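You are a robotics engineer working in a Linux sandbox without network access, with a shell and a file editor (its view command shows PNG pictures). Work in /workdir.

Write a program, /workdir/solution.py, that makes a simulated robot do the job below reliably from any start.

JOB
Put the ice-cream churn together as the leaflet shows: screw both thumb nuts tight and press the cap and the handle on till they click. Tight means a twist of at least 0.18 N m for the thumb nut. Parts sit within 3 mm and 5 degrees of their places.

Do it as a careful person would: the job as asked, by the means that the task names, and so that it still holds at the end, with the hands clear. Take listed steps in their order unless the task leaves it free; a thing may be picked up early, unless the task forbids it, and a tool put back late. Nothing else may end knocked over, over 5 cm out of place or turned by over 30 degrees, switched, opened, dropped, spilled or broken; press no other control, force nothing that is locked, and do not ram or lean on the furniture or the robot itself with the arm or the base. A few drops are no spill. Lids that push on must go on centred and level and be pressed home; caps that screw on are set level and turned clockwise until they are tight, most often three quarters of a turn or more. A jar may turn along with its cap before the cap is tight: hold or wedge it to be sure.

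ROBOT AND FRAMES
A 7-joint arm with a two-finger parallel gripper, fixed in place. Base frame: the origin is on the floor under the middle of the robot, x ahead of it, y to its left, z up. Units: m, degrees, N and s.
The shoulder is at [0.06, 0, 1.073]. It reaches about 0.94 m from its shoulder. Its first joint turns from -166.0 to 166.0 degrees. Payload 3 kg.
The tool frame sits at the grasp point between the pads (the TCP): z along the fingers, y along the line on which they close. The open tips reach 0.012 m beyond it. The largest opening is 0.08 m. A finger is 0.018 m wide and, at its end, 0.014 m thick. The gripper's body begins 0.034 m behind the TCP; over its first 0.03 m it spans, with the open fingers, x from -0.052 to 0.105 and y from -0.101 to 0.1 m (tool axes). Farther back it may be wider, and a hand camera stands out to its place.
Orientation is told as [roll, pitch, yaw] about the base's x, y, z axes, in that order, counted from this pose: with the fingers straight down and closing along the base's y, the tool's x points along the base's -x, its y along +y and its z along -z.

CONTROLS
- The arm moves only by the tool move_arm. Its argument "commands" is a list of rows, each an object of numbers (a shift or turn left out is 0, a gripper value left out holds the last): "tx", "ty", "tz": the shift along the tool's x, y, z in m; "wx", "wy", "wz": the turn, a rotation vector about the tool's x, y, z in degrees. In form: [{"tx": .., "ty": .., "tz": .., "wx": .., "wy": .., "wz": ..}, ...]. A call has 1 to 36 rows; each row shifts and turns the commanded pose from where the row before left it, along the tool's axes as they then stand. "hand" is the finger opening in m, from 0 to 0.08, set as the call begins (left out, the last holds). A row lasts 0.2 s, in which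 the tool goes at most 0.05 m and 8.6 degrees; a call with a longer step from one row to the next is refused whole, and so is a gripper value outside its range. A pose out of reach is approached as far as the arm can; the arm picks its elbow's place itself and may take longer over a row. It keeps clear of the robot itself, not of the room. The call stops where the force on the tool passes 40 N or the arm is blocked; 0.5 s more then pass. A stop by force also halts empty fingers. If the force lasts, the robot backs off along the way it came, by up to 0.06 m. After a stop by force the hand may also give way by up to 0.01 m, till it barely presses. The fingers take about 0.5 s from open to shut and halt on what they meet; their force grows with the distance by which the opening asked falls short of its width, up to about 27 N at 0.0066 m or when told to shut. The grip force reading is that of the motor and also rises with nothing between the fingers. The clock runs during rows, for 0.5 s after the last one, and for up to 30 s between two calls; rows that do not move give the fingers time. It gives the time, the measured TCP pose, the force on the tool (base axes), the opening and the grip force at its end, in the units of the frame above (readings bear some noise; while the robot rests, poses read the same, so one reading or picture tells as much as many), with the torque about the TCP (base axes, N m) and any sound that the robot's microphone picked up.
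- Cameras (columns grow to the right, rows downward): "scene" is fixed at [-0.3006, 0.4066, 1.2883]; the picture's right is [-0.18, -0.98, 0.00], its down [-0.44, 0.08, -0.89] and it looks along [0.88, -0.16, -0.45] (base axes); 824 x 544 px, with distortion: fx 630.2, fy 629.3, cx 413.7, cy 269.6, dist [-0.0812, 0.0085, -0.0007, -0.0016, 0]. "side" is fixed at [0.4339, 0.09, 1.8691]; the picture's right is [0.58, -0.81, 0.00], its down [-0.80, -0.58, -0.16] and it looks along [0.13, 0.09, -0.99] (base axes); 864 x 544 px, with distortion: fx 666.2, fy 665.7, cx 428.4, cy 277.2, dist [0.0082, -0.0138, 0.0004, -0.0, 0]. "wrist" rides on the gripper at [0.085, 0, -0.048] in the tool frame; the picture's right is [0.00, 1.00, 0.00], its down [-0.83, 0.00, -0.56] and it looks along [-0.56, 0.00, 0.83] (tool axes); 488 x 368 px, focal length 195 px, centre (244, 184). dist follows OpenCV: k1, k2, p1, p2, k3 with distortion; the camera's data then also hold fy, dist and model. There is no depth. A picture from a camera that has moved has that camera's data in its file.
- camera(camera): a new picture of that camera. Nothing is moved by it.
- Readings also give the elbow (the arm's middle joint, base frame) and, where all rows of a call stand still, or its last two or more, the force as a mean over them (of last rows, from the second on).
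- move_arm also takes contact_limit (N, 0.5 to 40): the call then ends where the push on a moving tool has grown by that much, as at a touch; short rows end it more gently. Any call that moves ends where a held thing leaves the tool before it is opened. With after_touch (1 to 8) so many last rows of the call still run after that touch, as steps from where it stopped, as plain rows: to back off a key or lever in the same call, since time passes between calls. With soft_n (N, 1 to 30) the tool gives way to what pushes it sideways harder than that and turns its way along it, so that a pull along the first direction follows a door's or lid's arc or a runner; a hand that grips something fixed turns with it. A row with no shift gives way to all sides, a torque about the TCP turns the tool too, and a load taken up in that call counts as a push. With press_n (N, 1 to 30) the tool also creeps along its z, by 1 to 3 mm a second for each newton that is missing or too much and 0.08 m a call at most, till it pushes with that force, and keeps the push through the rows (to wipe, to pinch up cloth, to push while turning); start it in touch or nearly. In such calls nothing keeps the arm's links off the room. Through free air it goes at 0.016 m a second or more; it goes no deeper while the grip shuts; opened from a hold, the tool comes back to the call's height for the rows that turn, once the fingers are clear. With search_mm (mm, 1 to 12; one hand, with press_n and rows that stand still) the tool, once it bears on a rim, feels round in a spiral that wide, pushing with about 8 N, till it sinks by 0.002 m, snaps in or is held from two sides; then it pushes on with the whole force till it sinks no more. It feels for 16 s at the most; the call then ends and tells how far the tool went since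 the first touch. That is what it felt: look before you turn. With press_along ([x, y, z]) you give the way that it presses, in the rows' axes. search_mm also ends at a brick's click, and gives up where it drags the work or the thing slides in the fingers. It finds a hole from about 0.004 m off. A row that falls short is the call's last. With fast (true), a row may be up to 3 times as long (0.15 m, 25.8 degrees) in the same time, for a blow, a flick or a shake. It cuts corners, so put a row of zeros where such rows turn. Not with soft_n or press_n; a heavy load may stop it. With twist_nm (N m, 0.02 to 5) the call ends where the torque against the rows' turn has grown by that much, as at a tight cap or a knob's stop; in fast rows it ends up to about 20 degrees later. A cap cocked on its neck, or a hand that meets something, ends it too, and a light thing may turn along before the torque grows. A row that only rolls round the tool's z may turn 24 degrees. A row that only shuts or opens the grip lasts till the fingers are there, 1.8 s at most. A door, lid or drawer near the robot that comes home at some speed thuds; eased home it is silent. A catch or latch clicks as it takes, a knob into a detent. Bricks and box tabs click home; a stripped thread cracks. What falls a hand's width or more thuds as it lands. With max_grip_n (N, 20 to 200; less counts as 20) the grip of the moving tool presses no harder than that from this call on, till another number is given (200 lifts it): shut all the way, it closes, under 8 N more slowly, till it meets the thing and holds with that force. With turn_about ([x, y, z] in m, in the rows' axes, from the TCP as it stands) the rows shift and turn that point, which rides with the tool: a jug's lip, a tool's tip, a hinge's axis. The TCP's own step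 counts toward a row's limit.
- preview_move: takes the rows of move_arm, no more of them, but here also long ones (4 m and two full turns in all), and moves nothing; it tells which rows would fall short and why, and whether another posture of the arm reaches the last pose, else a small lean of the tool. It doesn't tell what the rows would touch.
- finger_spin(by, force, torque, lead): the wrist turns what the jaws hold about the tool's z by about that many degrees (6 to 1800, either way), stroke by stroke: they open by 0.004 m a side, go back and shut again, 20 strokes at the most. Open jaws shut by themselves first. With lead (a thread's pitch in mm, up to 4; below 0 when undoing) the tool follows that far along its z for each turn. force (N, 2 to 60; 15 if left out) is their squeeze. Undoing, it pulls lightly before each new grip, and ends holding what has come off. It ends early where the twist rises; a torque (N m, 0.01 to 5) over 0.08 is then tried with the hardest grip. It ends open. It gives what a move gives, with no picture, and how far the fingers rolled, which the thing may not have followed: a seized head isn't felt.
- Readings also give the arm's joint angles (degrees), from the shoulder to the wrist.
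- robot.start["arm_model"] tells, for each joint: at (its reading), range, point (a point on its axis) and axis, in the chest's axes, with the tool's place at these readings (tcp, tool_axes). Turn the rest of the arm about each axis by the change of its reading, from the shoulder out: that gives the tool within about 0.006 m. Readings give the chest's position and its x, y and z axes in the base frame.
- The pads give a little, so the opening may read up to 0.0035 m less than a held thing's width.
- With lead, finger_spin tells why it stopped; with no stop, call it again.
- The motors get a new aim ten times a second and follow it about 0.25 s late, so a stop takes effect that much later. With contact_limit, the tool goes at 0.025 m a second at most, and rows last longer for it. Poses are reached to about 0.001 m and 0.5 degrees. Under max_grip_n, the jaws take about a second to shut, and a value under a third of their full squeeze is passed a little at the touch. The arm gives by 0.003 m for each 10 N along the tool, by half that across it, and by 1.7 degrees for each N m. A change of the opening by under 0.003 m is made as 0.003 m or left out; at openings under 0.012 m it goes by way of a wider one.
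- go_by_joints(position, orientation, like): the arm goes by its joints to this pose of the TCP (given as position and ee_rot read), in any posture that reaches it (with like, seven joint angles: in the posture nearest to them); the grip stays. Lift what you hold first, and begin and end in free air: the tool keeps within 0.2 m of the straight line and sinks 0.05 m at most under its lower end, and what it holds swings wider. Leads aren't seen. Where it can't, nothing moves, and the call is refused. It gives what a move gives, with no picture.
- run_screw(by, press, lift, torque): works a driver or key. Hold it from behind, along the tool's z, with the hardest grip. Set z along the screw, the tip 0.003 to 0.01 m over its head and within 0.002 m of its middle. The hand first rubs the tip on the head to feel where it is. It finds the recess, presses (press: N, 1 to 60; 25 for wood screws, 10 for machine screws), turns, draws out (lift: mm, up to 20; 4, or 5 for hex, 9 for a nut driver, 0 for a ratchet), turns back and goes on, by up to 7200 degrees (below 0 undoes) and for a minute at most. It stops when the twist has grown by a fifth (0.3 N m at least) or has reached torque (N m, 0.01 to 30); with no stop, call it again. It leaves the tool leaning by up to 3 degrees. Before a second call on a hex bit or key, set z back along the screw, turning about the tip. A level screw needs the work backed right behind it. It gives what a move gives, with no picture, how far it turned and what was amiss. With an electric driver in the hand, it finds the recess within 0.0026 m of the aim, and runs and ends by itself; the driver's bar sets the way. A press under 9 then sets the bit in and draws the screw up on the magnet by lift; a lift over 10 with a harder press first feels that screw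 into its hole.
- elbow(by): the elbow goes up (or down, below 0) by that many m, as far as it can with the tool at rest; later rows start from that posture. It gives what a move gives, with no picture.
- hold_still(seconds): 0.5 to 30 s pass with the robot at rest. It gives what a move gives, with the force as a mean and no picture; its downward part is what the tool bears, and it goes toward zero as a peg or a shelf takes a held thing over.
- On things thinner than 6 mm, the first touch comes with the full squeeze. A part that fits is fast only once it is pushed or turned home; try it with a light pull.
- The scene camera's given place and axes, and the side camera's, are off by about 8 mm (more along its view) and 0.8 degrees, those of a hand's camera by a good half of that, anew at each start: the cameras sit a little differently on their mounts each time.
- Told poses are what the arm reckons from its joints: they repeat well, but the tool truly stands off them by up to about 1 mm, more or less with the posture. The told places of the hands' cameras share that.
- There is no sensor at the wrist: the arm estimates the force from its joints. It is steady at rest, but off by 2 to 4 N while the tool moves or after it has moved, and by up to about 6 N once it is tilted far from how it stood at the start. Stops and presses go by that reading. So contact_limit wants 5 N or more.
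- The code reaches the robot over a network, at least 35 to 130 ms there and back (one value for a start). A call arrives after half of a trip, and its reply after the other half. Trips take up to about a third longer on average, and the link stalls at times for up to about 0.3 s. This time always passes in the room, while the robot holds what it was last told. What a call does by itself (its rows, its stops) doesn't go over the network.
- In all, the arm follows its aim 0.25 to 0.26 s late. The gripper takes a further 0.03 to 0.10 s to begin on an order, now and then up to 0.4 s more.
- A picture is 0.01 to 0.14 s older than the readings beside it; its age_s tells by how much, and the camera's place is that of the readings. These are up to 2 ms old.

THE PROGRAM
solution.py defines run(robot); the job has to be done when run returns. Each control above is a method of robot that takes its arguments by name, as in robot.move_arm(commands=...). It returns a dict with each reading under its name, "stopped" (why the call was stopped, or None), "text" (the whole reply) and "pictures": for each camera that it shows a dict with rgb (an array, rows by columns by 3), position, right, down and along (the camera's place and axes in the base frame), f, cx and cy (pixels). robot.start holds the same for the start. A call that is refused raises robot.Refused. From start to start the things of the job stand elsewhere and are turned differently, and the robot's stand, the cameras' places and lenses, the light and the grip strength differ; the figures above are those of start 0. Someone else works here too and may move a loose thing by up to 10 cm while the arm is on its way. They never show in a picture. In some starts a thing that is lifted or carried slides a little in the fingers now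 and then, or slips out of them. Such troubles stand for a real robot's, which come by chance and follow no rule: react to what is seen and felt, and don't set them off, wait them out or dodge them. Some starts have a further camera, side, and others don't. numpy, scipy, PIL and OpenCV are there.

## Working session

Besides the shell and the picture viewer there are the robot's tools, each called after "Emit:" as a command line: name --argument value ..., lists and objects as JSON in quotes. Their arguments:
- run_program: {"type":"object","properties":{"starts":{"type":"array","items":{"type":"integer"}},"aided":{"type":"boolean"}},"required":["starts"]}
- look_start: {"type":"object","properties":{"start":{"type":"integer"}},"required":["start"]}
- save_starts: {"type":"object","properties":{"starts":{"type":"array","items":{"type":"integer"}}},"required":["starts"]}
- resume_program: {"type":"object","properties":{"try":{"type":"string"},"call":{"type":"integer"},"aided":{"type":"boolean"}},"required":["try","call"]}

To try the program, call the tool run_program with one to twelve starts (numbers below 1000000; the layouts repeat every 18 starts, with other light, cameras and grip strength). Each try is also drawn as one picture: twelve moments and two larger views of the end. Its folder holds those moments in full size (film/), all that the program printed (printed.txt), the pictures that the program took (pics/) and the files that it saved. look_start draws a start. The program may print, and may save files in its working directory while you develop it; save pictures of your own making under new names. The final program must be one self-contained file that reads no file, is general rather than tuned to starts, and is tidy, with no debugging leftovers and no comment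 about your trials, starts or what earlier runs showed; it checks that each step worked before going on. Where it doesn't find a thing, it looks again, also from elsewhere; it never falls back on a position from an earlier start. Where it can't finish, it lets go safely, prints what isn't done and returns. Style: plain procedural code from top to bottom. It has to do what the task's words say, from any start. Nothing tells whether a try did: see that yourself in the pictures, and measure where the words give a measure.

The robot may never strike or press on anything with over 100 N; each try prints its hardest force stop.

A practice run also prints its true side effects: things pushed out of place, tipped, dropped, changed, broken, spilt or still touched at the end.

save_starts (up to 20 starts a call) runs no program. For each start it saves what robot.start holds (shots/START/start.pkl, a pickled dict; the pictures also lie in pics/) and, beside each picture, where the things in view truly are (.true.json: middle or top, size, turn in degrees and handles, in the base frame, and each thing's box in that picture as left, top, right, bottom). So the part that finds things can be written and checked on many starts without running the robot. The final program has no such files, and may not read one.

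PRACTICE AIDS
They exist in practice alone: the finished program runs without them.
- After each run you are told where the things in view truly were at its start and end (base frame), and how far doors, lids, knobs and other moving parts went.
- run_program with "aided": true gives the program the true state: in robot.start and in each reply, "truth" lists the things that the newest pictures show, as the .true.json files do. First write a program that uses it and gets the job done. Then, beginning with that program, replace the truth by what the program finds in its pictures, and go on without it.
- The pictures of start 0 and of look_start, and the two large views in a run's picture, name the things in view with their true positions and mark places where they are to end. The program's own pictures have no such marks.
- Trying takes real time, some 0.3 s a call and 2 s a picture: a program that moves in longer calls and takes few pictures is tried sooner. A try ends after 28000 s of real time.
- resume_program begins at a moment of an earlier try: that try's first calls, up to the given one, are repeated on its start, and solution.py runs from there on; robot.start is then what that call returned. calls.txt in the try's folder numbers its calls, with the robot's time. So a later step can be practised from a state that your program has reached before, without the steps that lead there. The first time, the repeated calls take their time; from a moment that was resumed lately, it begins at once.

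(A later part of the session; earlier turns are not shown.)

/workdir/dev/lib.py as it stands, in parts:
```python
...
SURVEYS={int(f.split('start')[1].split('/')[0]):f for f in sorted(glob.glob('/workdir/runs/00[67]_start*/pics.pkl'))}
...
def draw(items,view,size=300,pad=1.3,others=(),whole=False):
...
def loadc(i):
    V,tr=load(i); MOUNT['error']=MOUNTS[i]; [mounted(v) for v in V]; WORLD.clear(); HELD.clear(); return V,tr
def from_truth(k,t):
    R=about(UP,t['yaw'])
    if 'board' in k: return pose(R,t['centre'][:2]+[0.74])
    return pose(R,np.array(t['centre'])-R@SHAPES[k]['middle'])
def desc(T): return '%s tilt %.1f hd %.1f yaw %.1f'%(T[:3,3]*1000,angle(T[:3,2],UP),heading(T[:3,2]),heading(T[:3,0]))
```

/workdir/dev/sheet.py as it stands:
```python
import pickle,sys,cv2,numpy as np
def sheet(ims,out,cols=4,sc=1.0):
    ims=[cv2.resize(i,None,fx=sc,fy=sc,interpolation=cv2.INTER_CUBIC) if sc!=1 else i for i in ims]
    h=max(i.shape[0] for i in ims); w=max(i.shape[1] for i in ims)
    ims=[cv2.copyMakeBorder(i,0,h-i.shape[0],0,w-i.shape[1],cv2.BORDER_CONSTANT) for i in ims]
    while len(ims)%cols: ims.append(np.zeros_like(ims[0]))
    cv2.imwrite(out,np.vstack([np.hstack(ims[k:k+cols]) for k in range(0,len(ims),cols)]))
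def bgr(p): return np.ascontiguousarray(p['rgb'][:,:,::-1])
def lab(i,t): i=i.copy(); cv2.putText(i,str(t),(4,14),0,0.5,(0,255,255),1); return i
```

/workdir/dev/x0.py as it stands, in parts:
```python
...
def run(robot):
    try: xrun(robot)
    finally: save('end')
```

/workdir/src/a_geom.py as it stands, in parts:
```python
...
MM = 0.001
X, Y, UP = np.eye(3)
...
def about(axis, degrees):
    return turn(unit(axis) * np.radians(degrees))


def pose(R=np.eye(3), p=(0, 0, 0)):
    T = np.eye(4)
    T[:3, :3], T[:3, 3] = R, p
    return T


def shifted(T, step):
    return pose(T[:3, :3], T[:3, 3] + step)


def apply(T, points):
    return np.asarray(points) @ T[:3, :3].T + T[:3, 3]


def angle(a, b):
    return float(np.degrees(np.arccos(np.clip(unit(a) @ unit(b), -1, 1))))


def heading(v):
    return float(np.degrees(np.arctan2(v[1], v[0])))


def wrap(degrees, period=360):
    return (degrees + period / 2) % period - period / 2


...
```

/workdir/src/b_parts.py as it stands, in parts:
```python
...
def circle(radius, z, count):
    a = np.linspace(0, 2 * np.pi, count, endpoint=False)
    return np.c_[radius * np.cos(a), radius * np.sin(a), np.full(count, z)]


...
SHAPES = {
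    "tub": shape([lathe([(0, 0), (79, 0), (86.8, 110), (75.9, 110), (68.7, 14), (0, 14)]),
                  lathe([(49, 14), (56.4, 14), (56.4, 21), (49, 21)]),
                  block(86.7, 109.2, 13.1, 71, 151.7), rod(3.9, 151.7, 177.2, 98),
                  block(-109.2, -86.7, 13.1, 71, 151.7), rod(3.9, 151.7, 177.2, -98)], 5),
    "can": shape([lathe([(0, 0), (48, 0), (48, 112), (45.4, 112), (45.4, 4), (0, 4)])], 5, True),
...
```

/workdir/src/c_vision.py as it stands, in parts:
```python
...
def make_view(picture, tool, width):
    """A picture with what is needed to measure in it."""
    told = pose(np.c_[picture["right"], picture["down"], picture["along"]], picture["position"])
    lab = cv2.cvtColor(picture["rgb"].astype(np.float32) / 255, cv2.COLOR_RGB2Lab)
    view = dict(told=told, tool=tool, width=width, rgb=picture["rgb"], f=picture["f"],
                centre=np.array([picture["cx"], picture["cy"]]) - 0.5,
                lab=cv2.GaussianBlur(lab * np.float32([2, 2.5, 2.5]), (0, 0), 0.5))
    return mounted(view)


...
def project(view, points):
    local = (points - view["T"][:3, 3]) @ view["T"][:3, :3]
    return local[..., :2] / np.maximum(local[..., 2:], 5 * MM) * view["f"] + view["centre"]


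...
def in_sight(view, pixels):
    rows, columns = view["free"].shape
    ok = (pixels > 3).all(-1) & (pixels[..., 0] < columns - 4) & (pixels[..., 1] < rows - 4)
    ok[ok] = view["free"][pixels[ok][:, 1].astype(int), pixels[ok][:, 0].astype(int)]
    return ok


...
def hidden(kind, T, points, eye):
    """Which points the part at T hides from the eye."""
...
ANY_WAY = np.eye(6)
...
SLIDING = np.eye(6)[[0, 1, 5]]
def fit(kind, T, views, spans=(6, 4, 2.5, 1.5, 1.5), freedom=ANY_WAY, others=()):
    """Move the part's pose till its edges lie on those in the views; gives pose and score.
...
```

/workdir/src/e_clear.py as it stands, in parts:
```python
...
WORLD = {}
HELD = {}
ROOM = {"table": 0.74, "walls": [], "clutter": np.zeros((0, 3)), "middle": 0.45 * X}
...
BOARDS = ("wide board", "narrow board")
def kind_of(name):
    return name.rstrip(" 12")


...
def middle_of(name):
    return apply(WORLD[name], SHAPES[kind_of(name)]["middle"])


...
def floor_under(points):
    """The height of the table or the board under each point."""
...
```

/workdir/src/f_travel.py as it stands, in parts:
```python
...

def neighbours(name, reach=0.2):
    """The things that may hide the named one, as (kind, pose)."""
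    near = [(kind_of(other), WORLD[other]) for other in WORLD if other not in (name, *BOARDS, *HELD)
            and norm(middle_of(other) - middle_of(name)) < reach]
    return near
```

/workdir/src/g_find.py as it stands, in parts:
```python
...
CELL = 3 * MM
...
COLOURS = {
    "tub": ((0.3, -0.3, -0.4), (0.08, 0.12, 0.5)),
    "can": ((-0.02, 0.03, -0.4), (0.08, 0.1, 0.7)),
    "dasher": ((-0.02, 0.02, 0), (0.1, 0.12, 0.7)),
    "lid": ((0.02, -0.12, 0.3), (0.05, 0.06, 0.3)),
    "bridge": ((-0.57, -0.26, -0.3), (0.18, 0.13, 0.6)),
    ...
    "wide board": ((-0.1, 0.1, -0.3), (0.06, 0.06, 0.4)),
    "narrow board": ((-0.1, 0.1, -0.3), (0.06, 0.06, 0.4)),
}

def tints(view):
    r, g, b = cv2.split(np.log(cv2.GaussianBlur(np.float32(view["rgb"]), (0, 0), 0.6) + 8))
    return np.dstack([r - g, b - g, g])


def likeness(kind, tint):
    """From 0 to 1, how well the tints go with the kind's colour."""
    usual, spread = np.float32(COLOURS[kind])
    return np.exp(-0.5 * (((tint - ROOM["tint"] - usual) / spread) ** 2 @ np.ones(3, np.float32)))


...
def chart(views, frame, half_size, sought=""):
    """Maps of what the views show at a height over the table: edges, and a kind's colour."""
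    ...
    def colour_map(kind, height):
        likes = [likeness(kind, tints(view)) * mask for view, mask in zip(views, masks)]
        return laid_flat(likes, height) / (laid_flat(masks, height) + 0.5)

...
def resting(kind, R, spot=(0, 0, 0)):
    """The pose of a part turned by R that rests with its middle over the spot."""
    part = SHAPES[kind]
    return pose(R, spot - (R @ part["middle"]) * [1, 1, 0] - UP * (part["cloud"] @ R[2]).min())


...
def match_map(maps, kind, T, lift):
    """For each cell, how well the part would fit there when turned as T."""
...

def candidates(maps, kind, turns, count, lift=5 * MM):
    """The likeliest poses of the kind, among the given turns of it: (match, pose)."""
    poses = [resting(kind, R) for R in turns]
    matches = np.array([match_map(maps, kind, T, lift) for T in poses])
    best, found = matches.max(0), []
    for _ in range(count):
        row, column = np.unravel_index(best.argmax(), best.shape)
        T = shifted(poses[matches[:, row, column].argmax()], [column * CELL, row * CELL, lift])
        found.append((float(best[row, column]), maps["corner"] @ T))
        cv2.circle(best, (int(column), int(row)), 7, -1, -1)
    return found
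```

View /workdir/v/t.png

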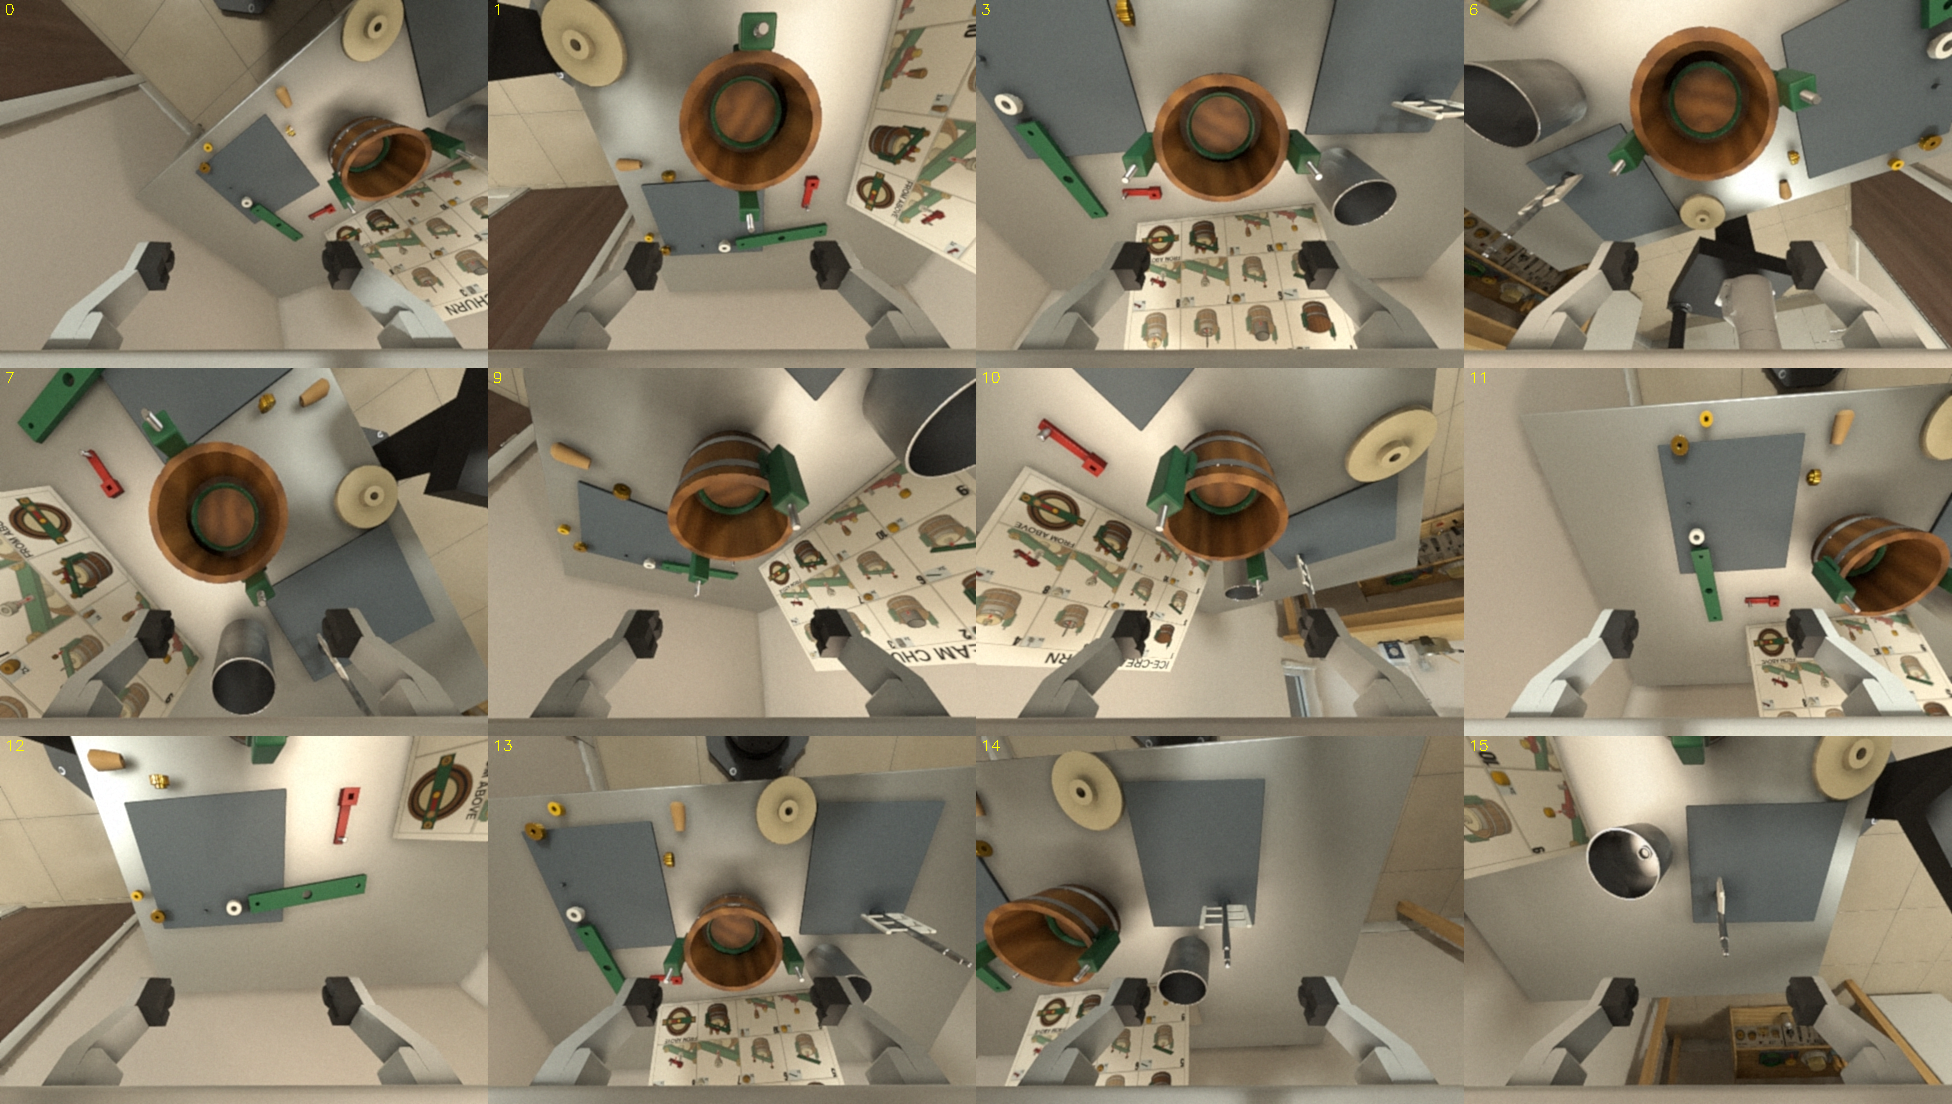

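```bash
cd /workdir/dev; cat > t_time.py <<'E'
from lib import *
import cProfile,pstats
V,tr=loadc(8)
for k in ('nut','handle','can','crank','tub'):
    t=[t for kk,t in tr if kk==k][0]; T=from_truth(k,t)
    vs=[V[11],V[12],V[13]]
    t0=time.time()
    for i in range(10): fit(k,T,vs,(4,))
    print(k,(time.time()-t0)/10)
k='nut';t=[t for kk,t in tr if kk==k][0]; T=from_truth(k,t)
cProfile.run('for i in range(30): fit(k,T,vs,(4,))','/tmp/p'); pstats.Stats('/tmp/p').sort_stats('cumtime').print_stats(14)
E
python3 t_time.py | cut -c1-150
```

```text
nut 0.005605244636535644
handle 0.005807423591613769
can 0.00602419376373291
crank 0.014400720596313477
tub 0.06141319274902344
Sat Dec 26 19:24:32 2026    /tmp/p

         140823 function calls in 0.225 seconds

   Ordered by: cumulative time
   List reduced from 126 to 14 due to restriction <14>

   ncalls  tottime  percall  cumtime  percall filename:lineno(function)
        1    0.000    0.000    0.225    0.225 {built-in method builtins.exec}
        1    0.000    0.000    0.225    0.225 <string>:1(<module>)
       30    0.004    0.000    0.225    0.008 /workdir/src/c_vision.py:146(fit)
       90    0.002    0.000    0.107    0.001 /workdir/src/c_vision.py:100(seen_edges)
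      270    0.027    0.000    0.088    0.000 /workdir/src/c_vision.py:113(find_edges)
       90    0.018    0.000    0.070    0.001 /workdir/src/c_vision.py:52(contour)
      300    0.002    0.000    0.036    0.000 {built-in method builtins.sum}
     1080    0.007    0.000    0.034    0.000 /workdir/src/c_vision.py:121(<genexpr>)
       90    0.007    0.000    0.027    0.000 /workdir/src/c_vision.py:84(hidden)
      810    0.001    0.000    0.027    0.000 /workdir/src/c_vision.py:47(sample)
      810    0.025    0.000    0.025    0.000 {remap}
      540    0.004    0.000    0.022    0.000 /workdir/src/b_parts.py:38(circle)
       90    0.007    0.000    0.015    0.000 /workdir/src/c_vision.py:133(robust_step)
```

```bash
cd /workdir; python3 - <<'E'
import re
s=open('src/g_find.py').read()
i=s.index('def candidates(')
s=s[:i]+'''def candidates(maps, kind, turns, count, region):
    """The likeliest poses of the kind among the given turns of it, inside the region."""
    lift = 0 if kind in FLAT_ON_TABLE else 5 * MM
    poses = [resting(kind, R) for R in turns]
    matches = np.array([match_map(maps, kind, T, lift) for T in poses])
    cells = np.argwhere(matches[0] < np.inf)[:, ::-1] * CELL
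    allowed = region(apply(maps["corner"], np.c_[cells, np.zeros(len(cells))]))
    best, found = matches.max(0) * allowed.reshape(matches[0].shape), []
    while len(found) < count and best.max() > 0:
        row, column = np.unravel_index(best.argmax(), best.shape)
        T = poses[matches[:, row, column].argmax()]
        found.append(maps["corner"] @ shifted(T, [column * CELL, row * CELL, lift]))
        cv2.circle(best, (int(column), int(row)), 7, -1, -1)
    return found


def stances(kind):
    """Turns that cover the ways in which a thing of this kind may stand, lean or lie."""
    tilts, step = STANCES[kind]
    if not SHAPES[kind]["round"]:
        return [about(UP, yaw) @ about(X, tilt) for tilt in tilts for yaw in np.arange(0, 360, step)]
    return [about(UP, yaw) @ about(Y, tilt) for tilt in tilts
            for yaw in (range(0, 360, step) if tilt % 180 else [0])]


def shown(view, kind, T, others):
    """The points of the part's surface that the view shows, and their share of its near side."""
    cloud, eye = SHAPES[kind]["cloud"], view["T"][:3, 3]
    points = apply(T, cloud[::len(cloud) // 150 + 1])
    points = points[~hidden(kind, T, points, eye)]
    ok = in_sight(view, project(view, points))
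    for other, where in others:
        ok[ok] = ~hidden(other, where, points[ok], eye)
    return points[ok], ok.sum() / max(len(ok), 1)


def best_views(views, kind, T, others, count=5):
    """The views that show the part best."""
    middle = apply(T, SHAPES[kind]["middle"])
    worth = [shown(view, kind, T, others)[1] / norm(view["T"][:3, 3] - middle) for view in views]
    return [views[i] for i in np.argsort(worth)[::-1][:count] if worth[i] > 0.3 * max(worth)]


def colour_score(kind, T, views, others):
    """From 0 to 1, how well the part's pixels go with its colour."""
    if kind not in COLOURS:
        return 1.0
    likes = [0.0]
    for view in views:
        columns, rows = np.int32(project(view, shown(view, kind, T, others)[0]) + 0.5).T
        likes += list(likeness(kind, view["tints"][rows, columns]))
    return float(np.mean(likes))


def best_fit(kind, guesses, views, others, freedom=ANY_WAY):
    """Fit from every guess, going on with the better ones only: (pose, score) of the best."""
    for spans, kept in (((5,), 12), ((4, 2.5), 4), ((2.5, 1.5, 1.5, 1.5), 1)):
        fits = [fit(kind, T, views, spans, freedom, others) for T in guesses]
        fits = [(T, score * colour_score(kind, T, views, others) ** 0.3) for T, score in fits]
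        fits = sorted(fits, key=lambda f: -f[1])[:kept]
        guesses = [T for T, _ in fits]
    return fits[0]


def guesses_at(kind, T):
    """The poses that a thing seen roughly at T may have."""
    spot = apply(T, SHAPES[kind]["middle"])
    spot[2] = ROOM["table"] if kind in FLAT_ON_TABLE else floor_under(spot[None])[0]
    period = 180 if kind in ("crank", "dasher", "tub") else 360
    return [T] + [resting(kind, R, spot) for R in stances(kind) if SHAPES[kind]["round"]
                  or abs(wrap(heading(R[:, 0]) - heading(T[:3, 0]), period)) < 1.1 * STANCES[kind][1]]


def search(name, views, centre, reach, count=4, region=None):
    """Look for the named thing in the views, round the centre: (pose, score) of each find."""
    kind, finds = kind_of(name), []
    span = reach + SHAPES[kind]["size"] / 2
    maps = chart(views, pose(p=[*centre[:2], ROOM["table"]]), (span, span), name)
    turns = [R for R in stances(kind) if not SHAPES[kind]["round"] or R[2, 2] > 0.99 or abs(R[2, 2]) < 0.1]

    def allowed(spots):
        ok = norm((spots - centre)[:, :2], axis=1) < reach
        return ok & (region or on_bench)(spots)

    for T in candidates(maps, kind, turns, count, allowed):
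        others = neighbours(name, T)
        chosen = best_views(views, kind, T, others)
        if chosen:
            freedom = SLIDING if kind in FLAT_ON_TABLE else ANY_WAY
            finds.append(best_fit(kind, guesses_at(kind, T), chosen, others, freedom))
    return sorted(finds, key=lambda find: -find[1])


def on_bench(spots):
    if "bench" not in ROOM:
        return np.ones(len(spots), bool)
    return (abs(apply(inv(ROOM["bench"]), spots)[:, :2]) < SHAPES["bench"]["high"][:2] + 0.01).all(1)
'''
s=s.replace('''

def tints(view):
    r, g, b = cv2.split(np.log(cv2.GaussianBlur(np.float32(view["rgb"]), (0, 0), 0.6) + 8))
    return np.dstack([r - g, b - g, g])
''','''
# kind: the tilts that it may rest at and the step between the headings tried, in degrees
STANCES = {
    "tub": ((0,), 10), "wide board": ((0,), 4), "narrow board": ((0,), 4), "leaflet": ((-36,), 3),
    "bench": ((0,), 1), "can": ((0, 12), 90), "lid": ((0, 12, 180), 90), "dasher": ((0,), 12),
    "bridge": ((0,), 6), "crank": ((0, 35, -35, 90, -90), 15), "bush": ((0, 30, 90, 180), 45),
    "nut": ((0, 25, 50, 90, 130, 155, 180), 45), "cap": ((0, 30, 90, 150, 180), 45),
    "handle": ((0, 65, 86, 105, 180), 30),
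}
FLAT_ON_TABLE = ("tub", "leaflet", "bench", *BOARDS)
''')
s=s.replace('likeness(kind, tints(view))','likeness(kind, view["tints"])')
open('src/g_find.py','w').write(s)
s=open('src/c_vision.py').read()
s=s.replace('''    view = dict(told=told, tool=tool, width=width, rgb=picture["rgb"], f=picture["f"],
''','''    r, g, b = cv2.split(np.log(cv2.GaussianBlur(np.float32(picture["rgb"]), (0, 0), 0.6) + 8))
    view = dict(told=told, tool=tool, width=width, rgb=picture["rgb"], f=picture["f"],
                tints=np.dstack([r - g, b - g, g]),
''')
open('src/c_vision.py','w').write(s)
s=open('src/f_travel.py').read()
i=s.index('def neighbours(')
s=s[:i]+'''def neighbours(name, T):
    """The things that may hide the named one at T, as (kind, pose)."""
    middle = apply(T, SHAPES[kind_of(name)]["middle"])
    return [(kind_of(other), WORLD[other]) for other in WORLD
            if other not in (name, "leaflet", *BOARDS, *HELD)
            and norm(middle_of(other) - middle) < 0.04 + 1.2 * SHAPES[kind_of(other)]["size"]]
'''
open('src/f_travel.py','w').write(s)
E
cd dev; cat > t_find.py <<'E'
from lib import *
ids=[int(a) for a in sys.argv[1:]] or list(SURVEYS)
for i in ids:
    V,tr=loadc(i); t0=time.time(); ROOM.pop('bench',None)
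    ROOM['tint']=np.median([np.median(v['tints'][v['free']],0) for v in V],0)
    tub=from_truth('tub',[t for k,t in tr if k=='tub'][0]); c=tub[:3,3]
    def rep(n,C):
        k=kind_of(n)
        cs=[np.array(t['centre']) for kk,t in tr if kk==k] or [tub[:3,3]]
        print('  %-12s'%k,' | '.join('%.2f e%.0f y%.0f t%.0f'%(s,1000*min(norm((apply(T,SHAPES[k]['middle'])-c)) for c in cs),heading(T[:3,0]),angle(T[:3,2],UP)) for T,s in C),[(t['yaw'],t['tilt']) for kk,t in tr if kk==k],'%.1fs'%(time.time()-t0))
        if C: WORLD[n]=C[0][0]
    print(i)
    rep('tub',search('tub',V[1:4],c+[.01,.02,0],0.06,1))
    WORLD['tub']=tub
    ROOM['bench']=pose(about(UP,-45),c+[.08,.08,0])
    rep('leaflet',search('leaflet',V,apply(tub,[0,.3,0]),0.15,2))
    for b in BOARDS: rep(b,search(b,V,c,0.45,2))
    rep('dasher',search('dasher',V,apply(WORLD['narrow board'],[-.045,.075,0]),0.01,1))
    for k in ('can','lid','bridge','crank','bush','handle','cap','nut 1','nut 2'):
        rep(k,search(k,V,c,0.55,4))
E
python3 t_find.py 8 3
```

```text
8
  tub          0.28 e1 y60 t0 [(-48.0, 0)] 4.0s
  leaflet      0.32 e7 y-40 t36 | 0.23 e107 y-40 t36 [(-40.0, 0)] 7.3s
  wide board   0.24 e15 y136 t0 | 0.17 e528 y-48 t0 [(-44.0, 0)] 10.9s
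  narrow board 0.20 e17 y132 t0 | 0.19 e508 y136 t0 [(-47.0, 0)] 14.4s
  dasher       0.05 e182 y-42 t4 [(-47.0, 0)] 17.0s
  can          0.46 e2 y-53 t0 | 0.23 e15 y129 t13 | 0.21 e21 y173 t13 | 0.16 e97 y-19 t1 [(132.0, 0)] 21.5s
  lid          0.39 e1 y-79 t1 | 0.23 e5 y19 t10 | 0.17 e5 y88 t13 | 0.08 e25 y-116 t19 [(141.0, 0)] 27.1s
  bridge       0.51 e1 y-129 t4 | 0.39 e18 y-129 t4 | 0.37 e18 y51 t4 | 0.34 e46 y51 t4 [(51.0, 4)] 33.4s
  crank        0.34 e1 y-47 t8 | 0.22 e17 y137 t33 | 0.19 e31 y147 t67 | 0.16 e29 y-53 t114 [(-47.0, 0)] 48.1s
  bush         0.53 e1 y160 t2 | 0.16 e211 y90 t97 | 0.16 e464 y-173 t75 | 0.08 e495 y138 t23 [(-44.0, 0)] 52.9s
  handle       0.39 e2 y-61 t85 | 0.19 e15 y-9 t74 | 0.16 e14 y152 t45 | 0.13 e17 y-167 t70 [(-32.0, 86)] 57.6s
  cap          0.42 e0 y54 t175 | 0.23 e204 y-87 t164 | 0.19 e55 y46 t123 | 0.09 e21 y-46 t20 [(-119.0, 180)] 61.0s
  nut          0.39 e2 y96 t2 | 0.33 e0 y-107 t94 | 0.23 e13 y-43 t48 | 0.07 e21 y-103 t81 [(43.0, 90), (111.0, 0)] 66.0s
  nut          0.33 e0 y-107 t94 | 0.15 e21 y-28 t83 | 0.12 e23 y-118 t93 | 0.07 e22 y-33 t78 [(43.0, 90), (111.0, 0)] 72.6s
3
  tub          0.28 e1 y66 t0 [(-50.0, 0)] 3.7s
  leaflet      0.36 e10 y-36 t36 | 0.13 e178 y141 t36 [(-36.0, 0)] 6.7s
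  wide board   0.19 e587 y51 t0 | 0.19 e15 y135 t0 [(-45.0, 0)] 10.3s
  narrow board 0.23 e17 y141 t0 | 0.21 e34 y51 t0 [(-39.0, 0)] 13.9s
  dasher       0.03 e182 y156 t1 [(-39.0, 0)] 17.1s
  can          0.44 e0 y-41 t0 | 0.43 e1 y90 t0 | 0.10 e393 y159 t10 | 0.10 e98 y19 t9 [(-133.0, 0)] 23.3s
  lid          0.45 e1 y-73 t8 | 0.43 e1 y-173 t8 | 0.28 e4 y-18 t5 | 0.16 e13 y-78 t13 [(-33.0, 8)] 28.4s
  bridge       0.48 e1 y59 t2 | 0.38 e11 y-121 t2 | 0.36 e18 y59 t2 | 0.28 e43 y59 t2 [(-122.0, 0)] 35.6s
  crank        0.36 e1 y4 t2 | 0.27 e5 y1 t37 | 0.20 e19 y10 t132 | 0.19 e25 y-2 t78 [(4.0, 0)] 50.7s
  bush         0.49 e2 y29 t2 | 0.14 e581 y116 t82 | 0.13 e528 y90 t65 | 0.12 e540 y-178 t131 [(-45.0, 0)] 55.2s
  handle       0.43 e2 y-110 t67 | 0.42 e1 y-83 t67 | 0.22 e8 y17 t25 | 0.21 e15 y53 t68 [(13.0, 68)] 62.1s
  cap          0.35 e2 y-68 t4 | 0.21 e293 y27 t126 | 0.18 e64 y-41 t137 | 0.13 e19 y-141 t140 [(55.0, 0)] 65.6s
  nut          0.39 e1 y-21 t4 | 0.39 e1 y-64 t6 | 0.27 e3 y-98 t43 | 0.10 e19 y-40 t136 [(-167.0, 0), (51.0, 54)] 72.0s
  nut          0.27 e3 y-98 t43 | 0.10 e30 y-40 t96 | 0.07 e879 y-89 t112 | 0.06 e897 y-117 t121 [(-167.0, 0), (51.0, 54)] 76.9s
```

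```bash
cd /workdir/dev; cat > t_b.py <<'E'
from lib import *
ims=[]
for i in (8,3):
    V,tr=loadc(i)
    ROOM['tint']=np.median([np.median(v['tints'][v['free']],0) for v in V],0)
    WORLD['tub']=from_truth('tub',[t for k,t in tr if k=='tub'][0])
    for b,vi in zip(BOARDS,(12,14)):
        T0=from_truth(b,[t for k,t in tr if k==b][0])
        vs=best_views(V,b,T0,[]); T,s=fit(b,T0,vs,freedom=SLIDING); print(b,s,colour_score(b,T,vs,[]),desc(inv(T0)@T),fit(b,T0,vs,(1.5,),freedom=SLIDING)[1])
        ims.append(draw([(b,T0)],V[vi],whole=2))
sheet(ims,'/workdir/v/t.png',2)
E
python3 t_b.py
```

```text
wide board 0.4545457906798651 0.3858485667791714 [-0.96 -0.96  0.  ] tilt 0.0 hd 0.0 yaw -0.1 0.45467513405851895
narrow board 0.4618041941562937 0.39384873233054996 [-0.11 -0.66  0.  ] tilt 0.0 hd 0.0 yaw -0.5 0.46351829381193665
wide board 0.4784234857847372 0.42189349246451907 [ 0.14 -0.16  0.  ] tilt 0.0 hd 0.0 yaw 0.1 0.4791050450407572
narrow board 0.4255613329613607 0.33027087994456605 [-0.17 -0.01  0.  ] tilt 0.0 hd 0.0 yaw 0.1 0.4254571475086272
```

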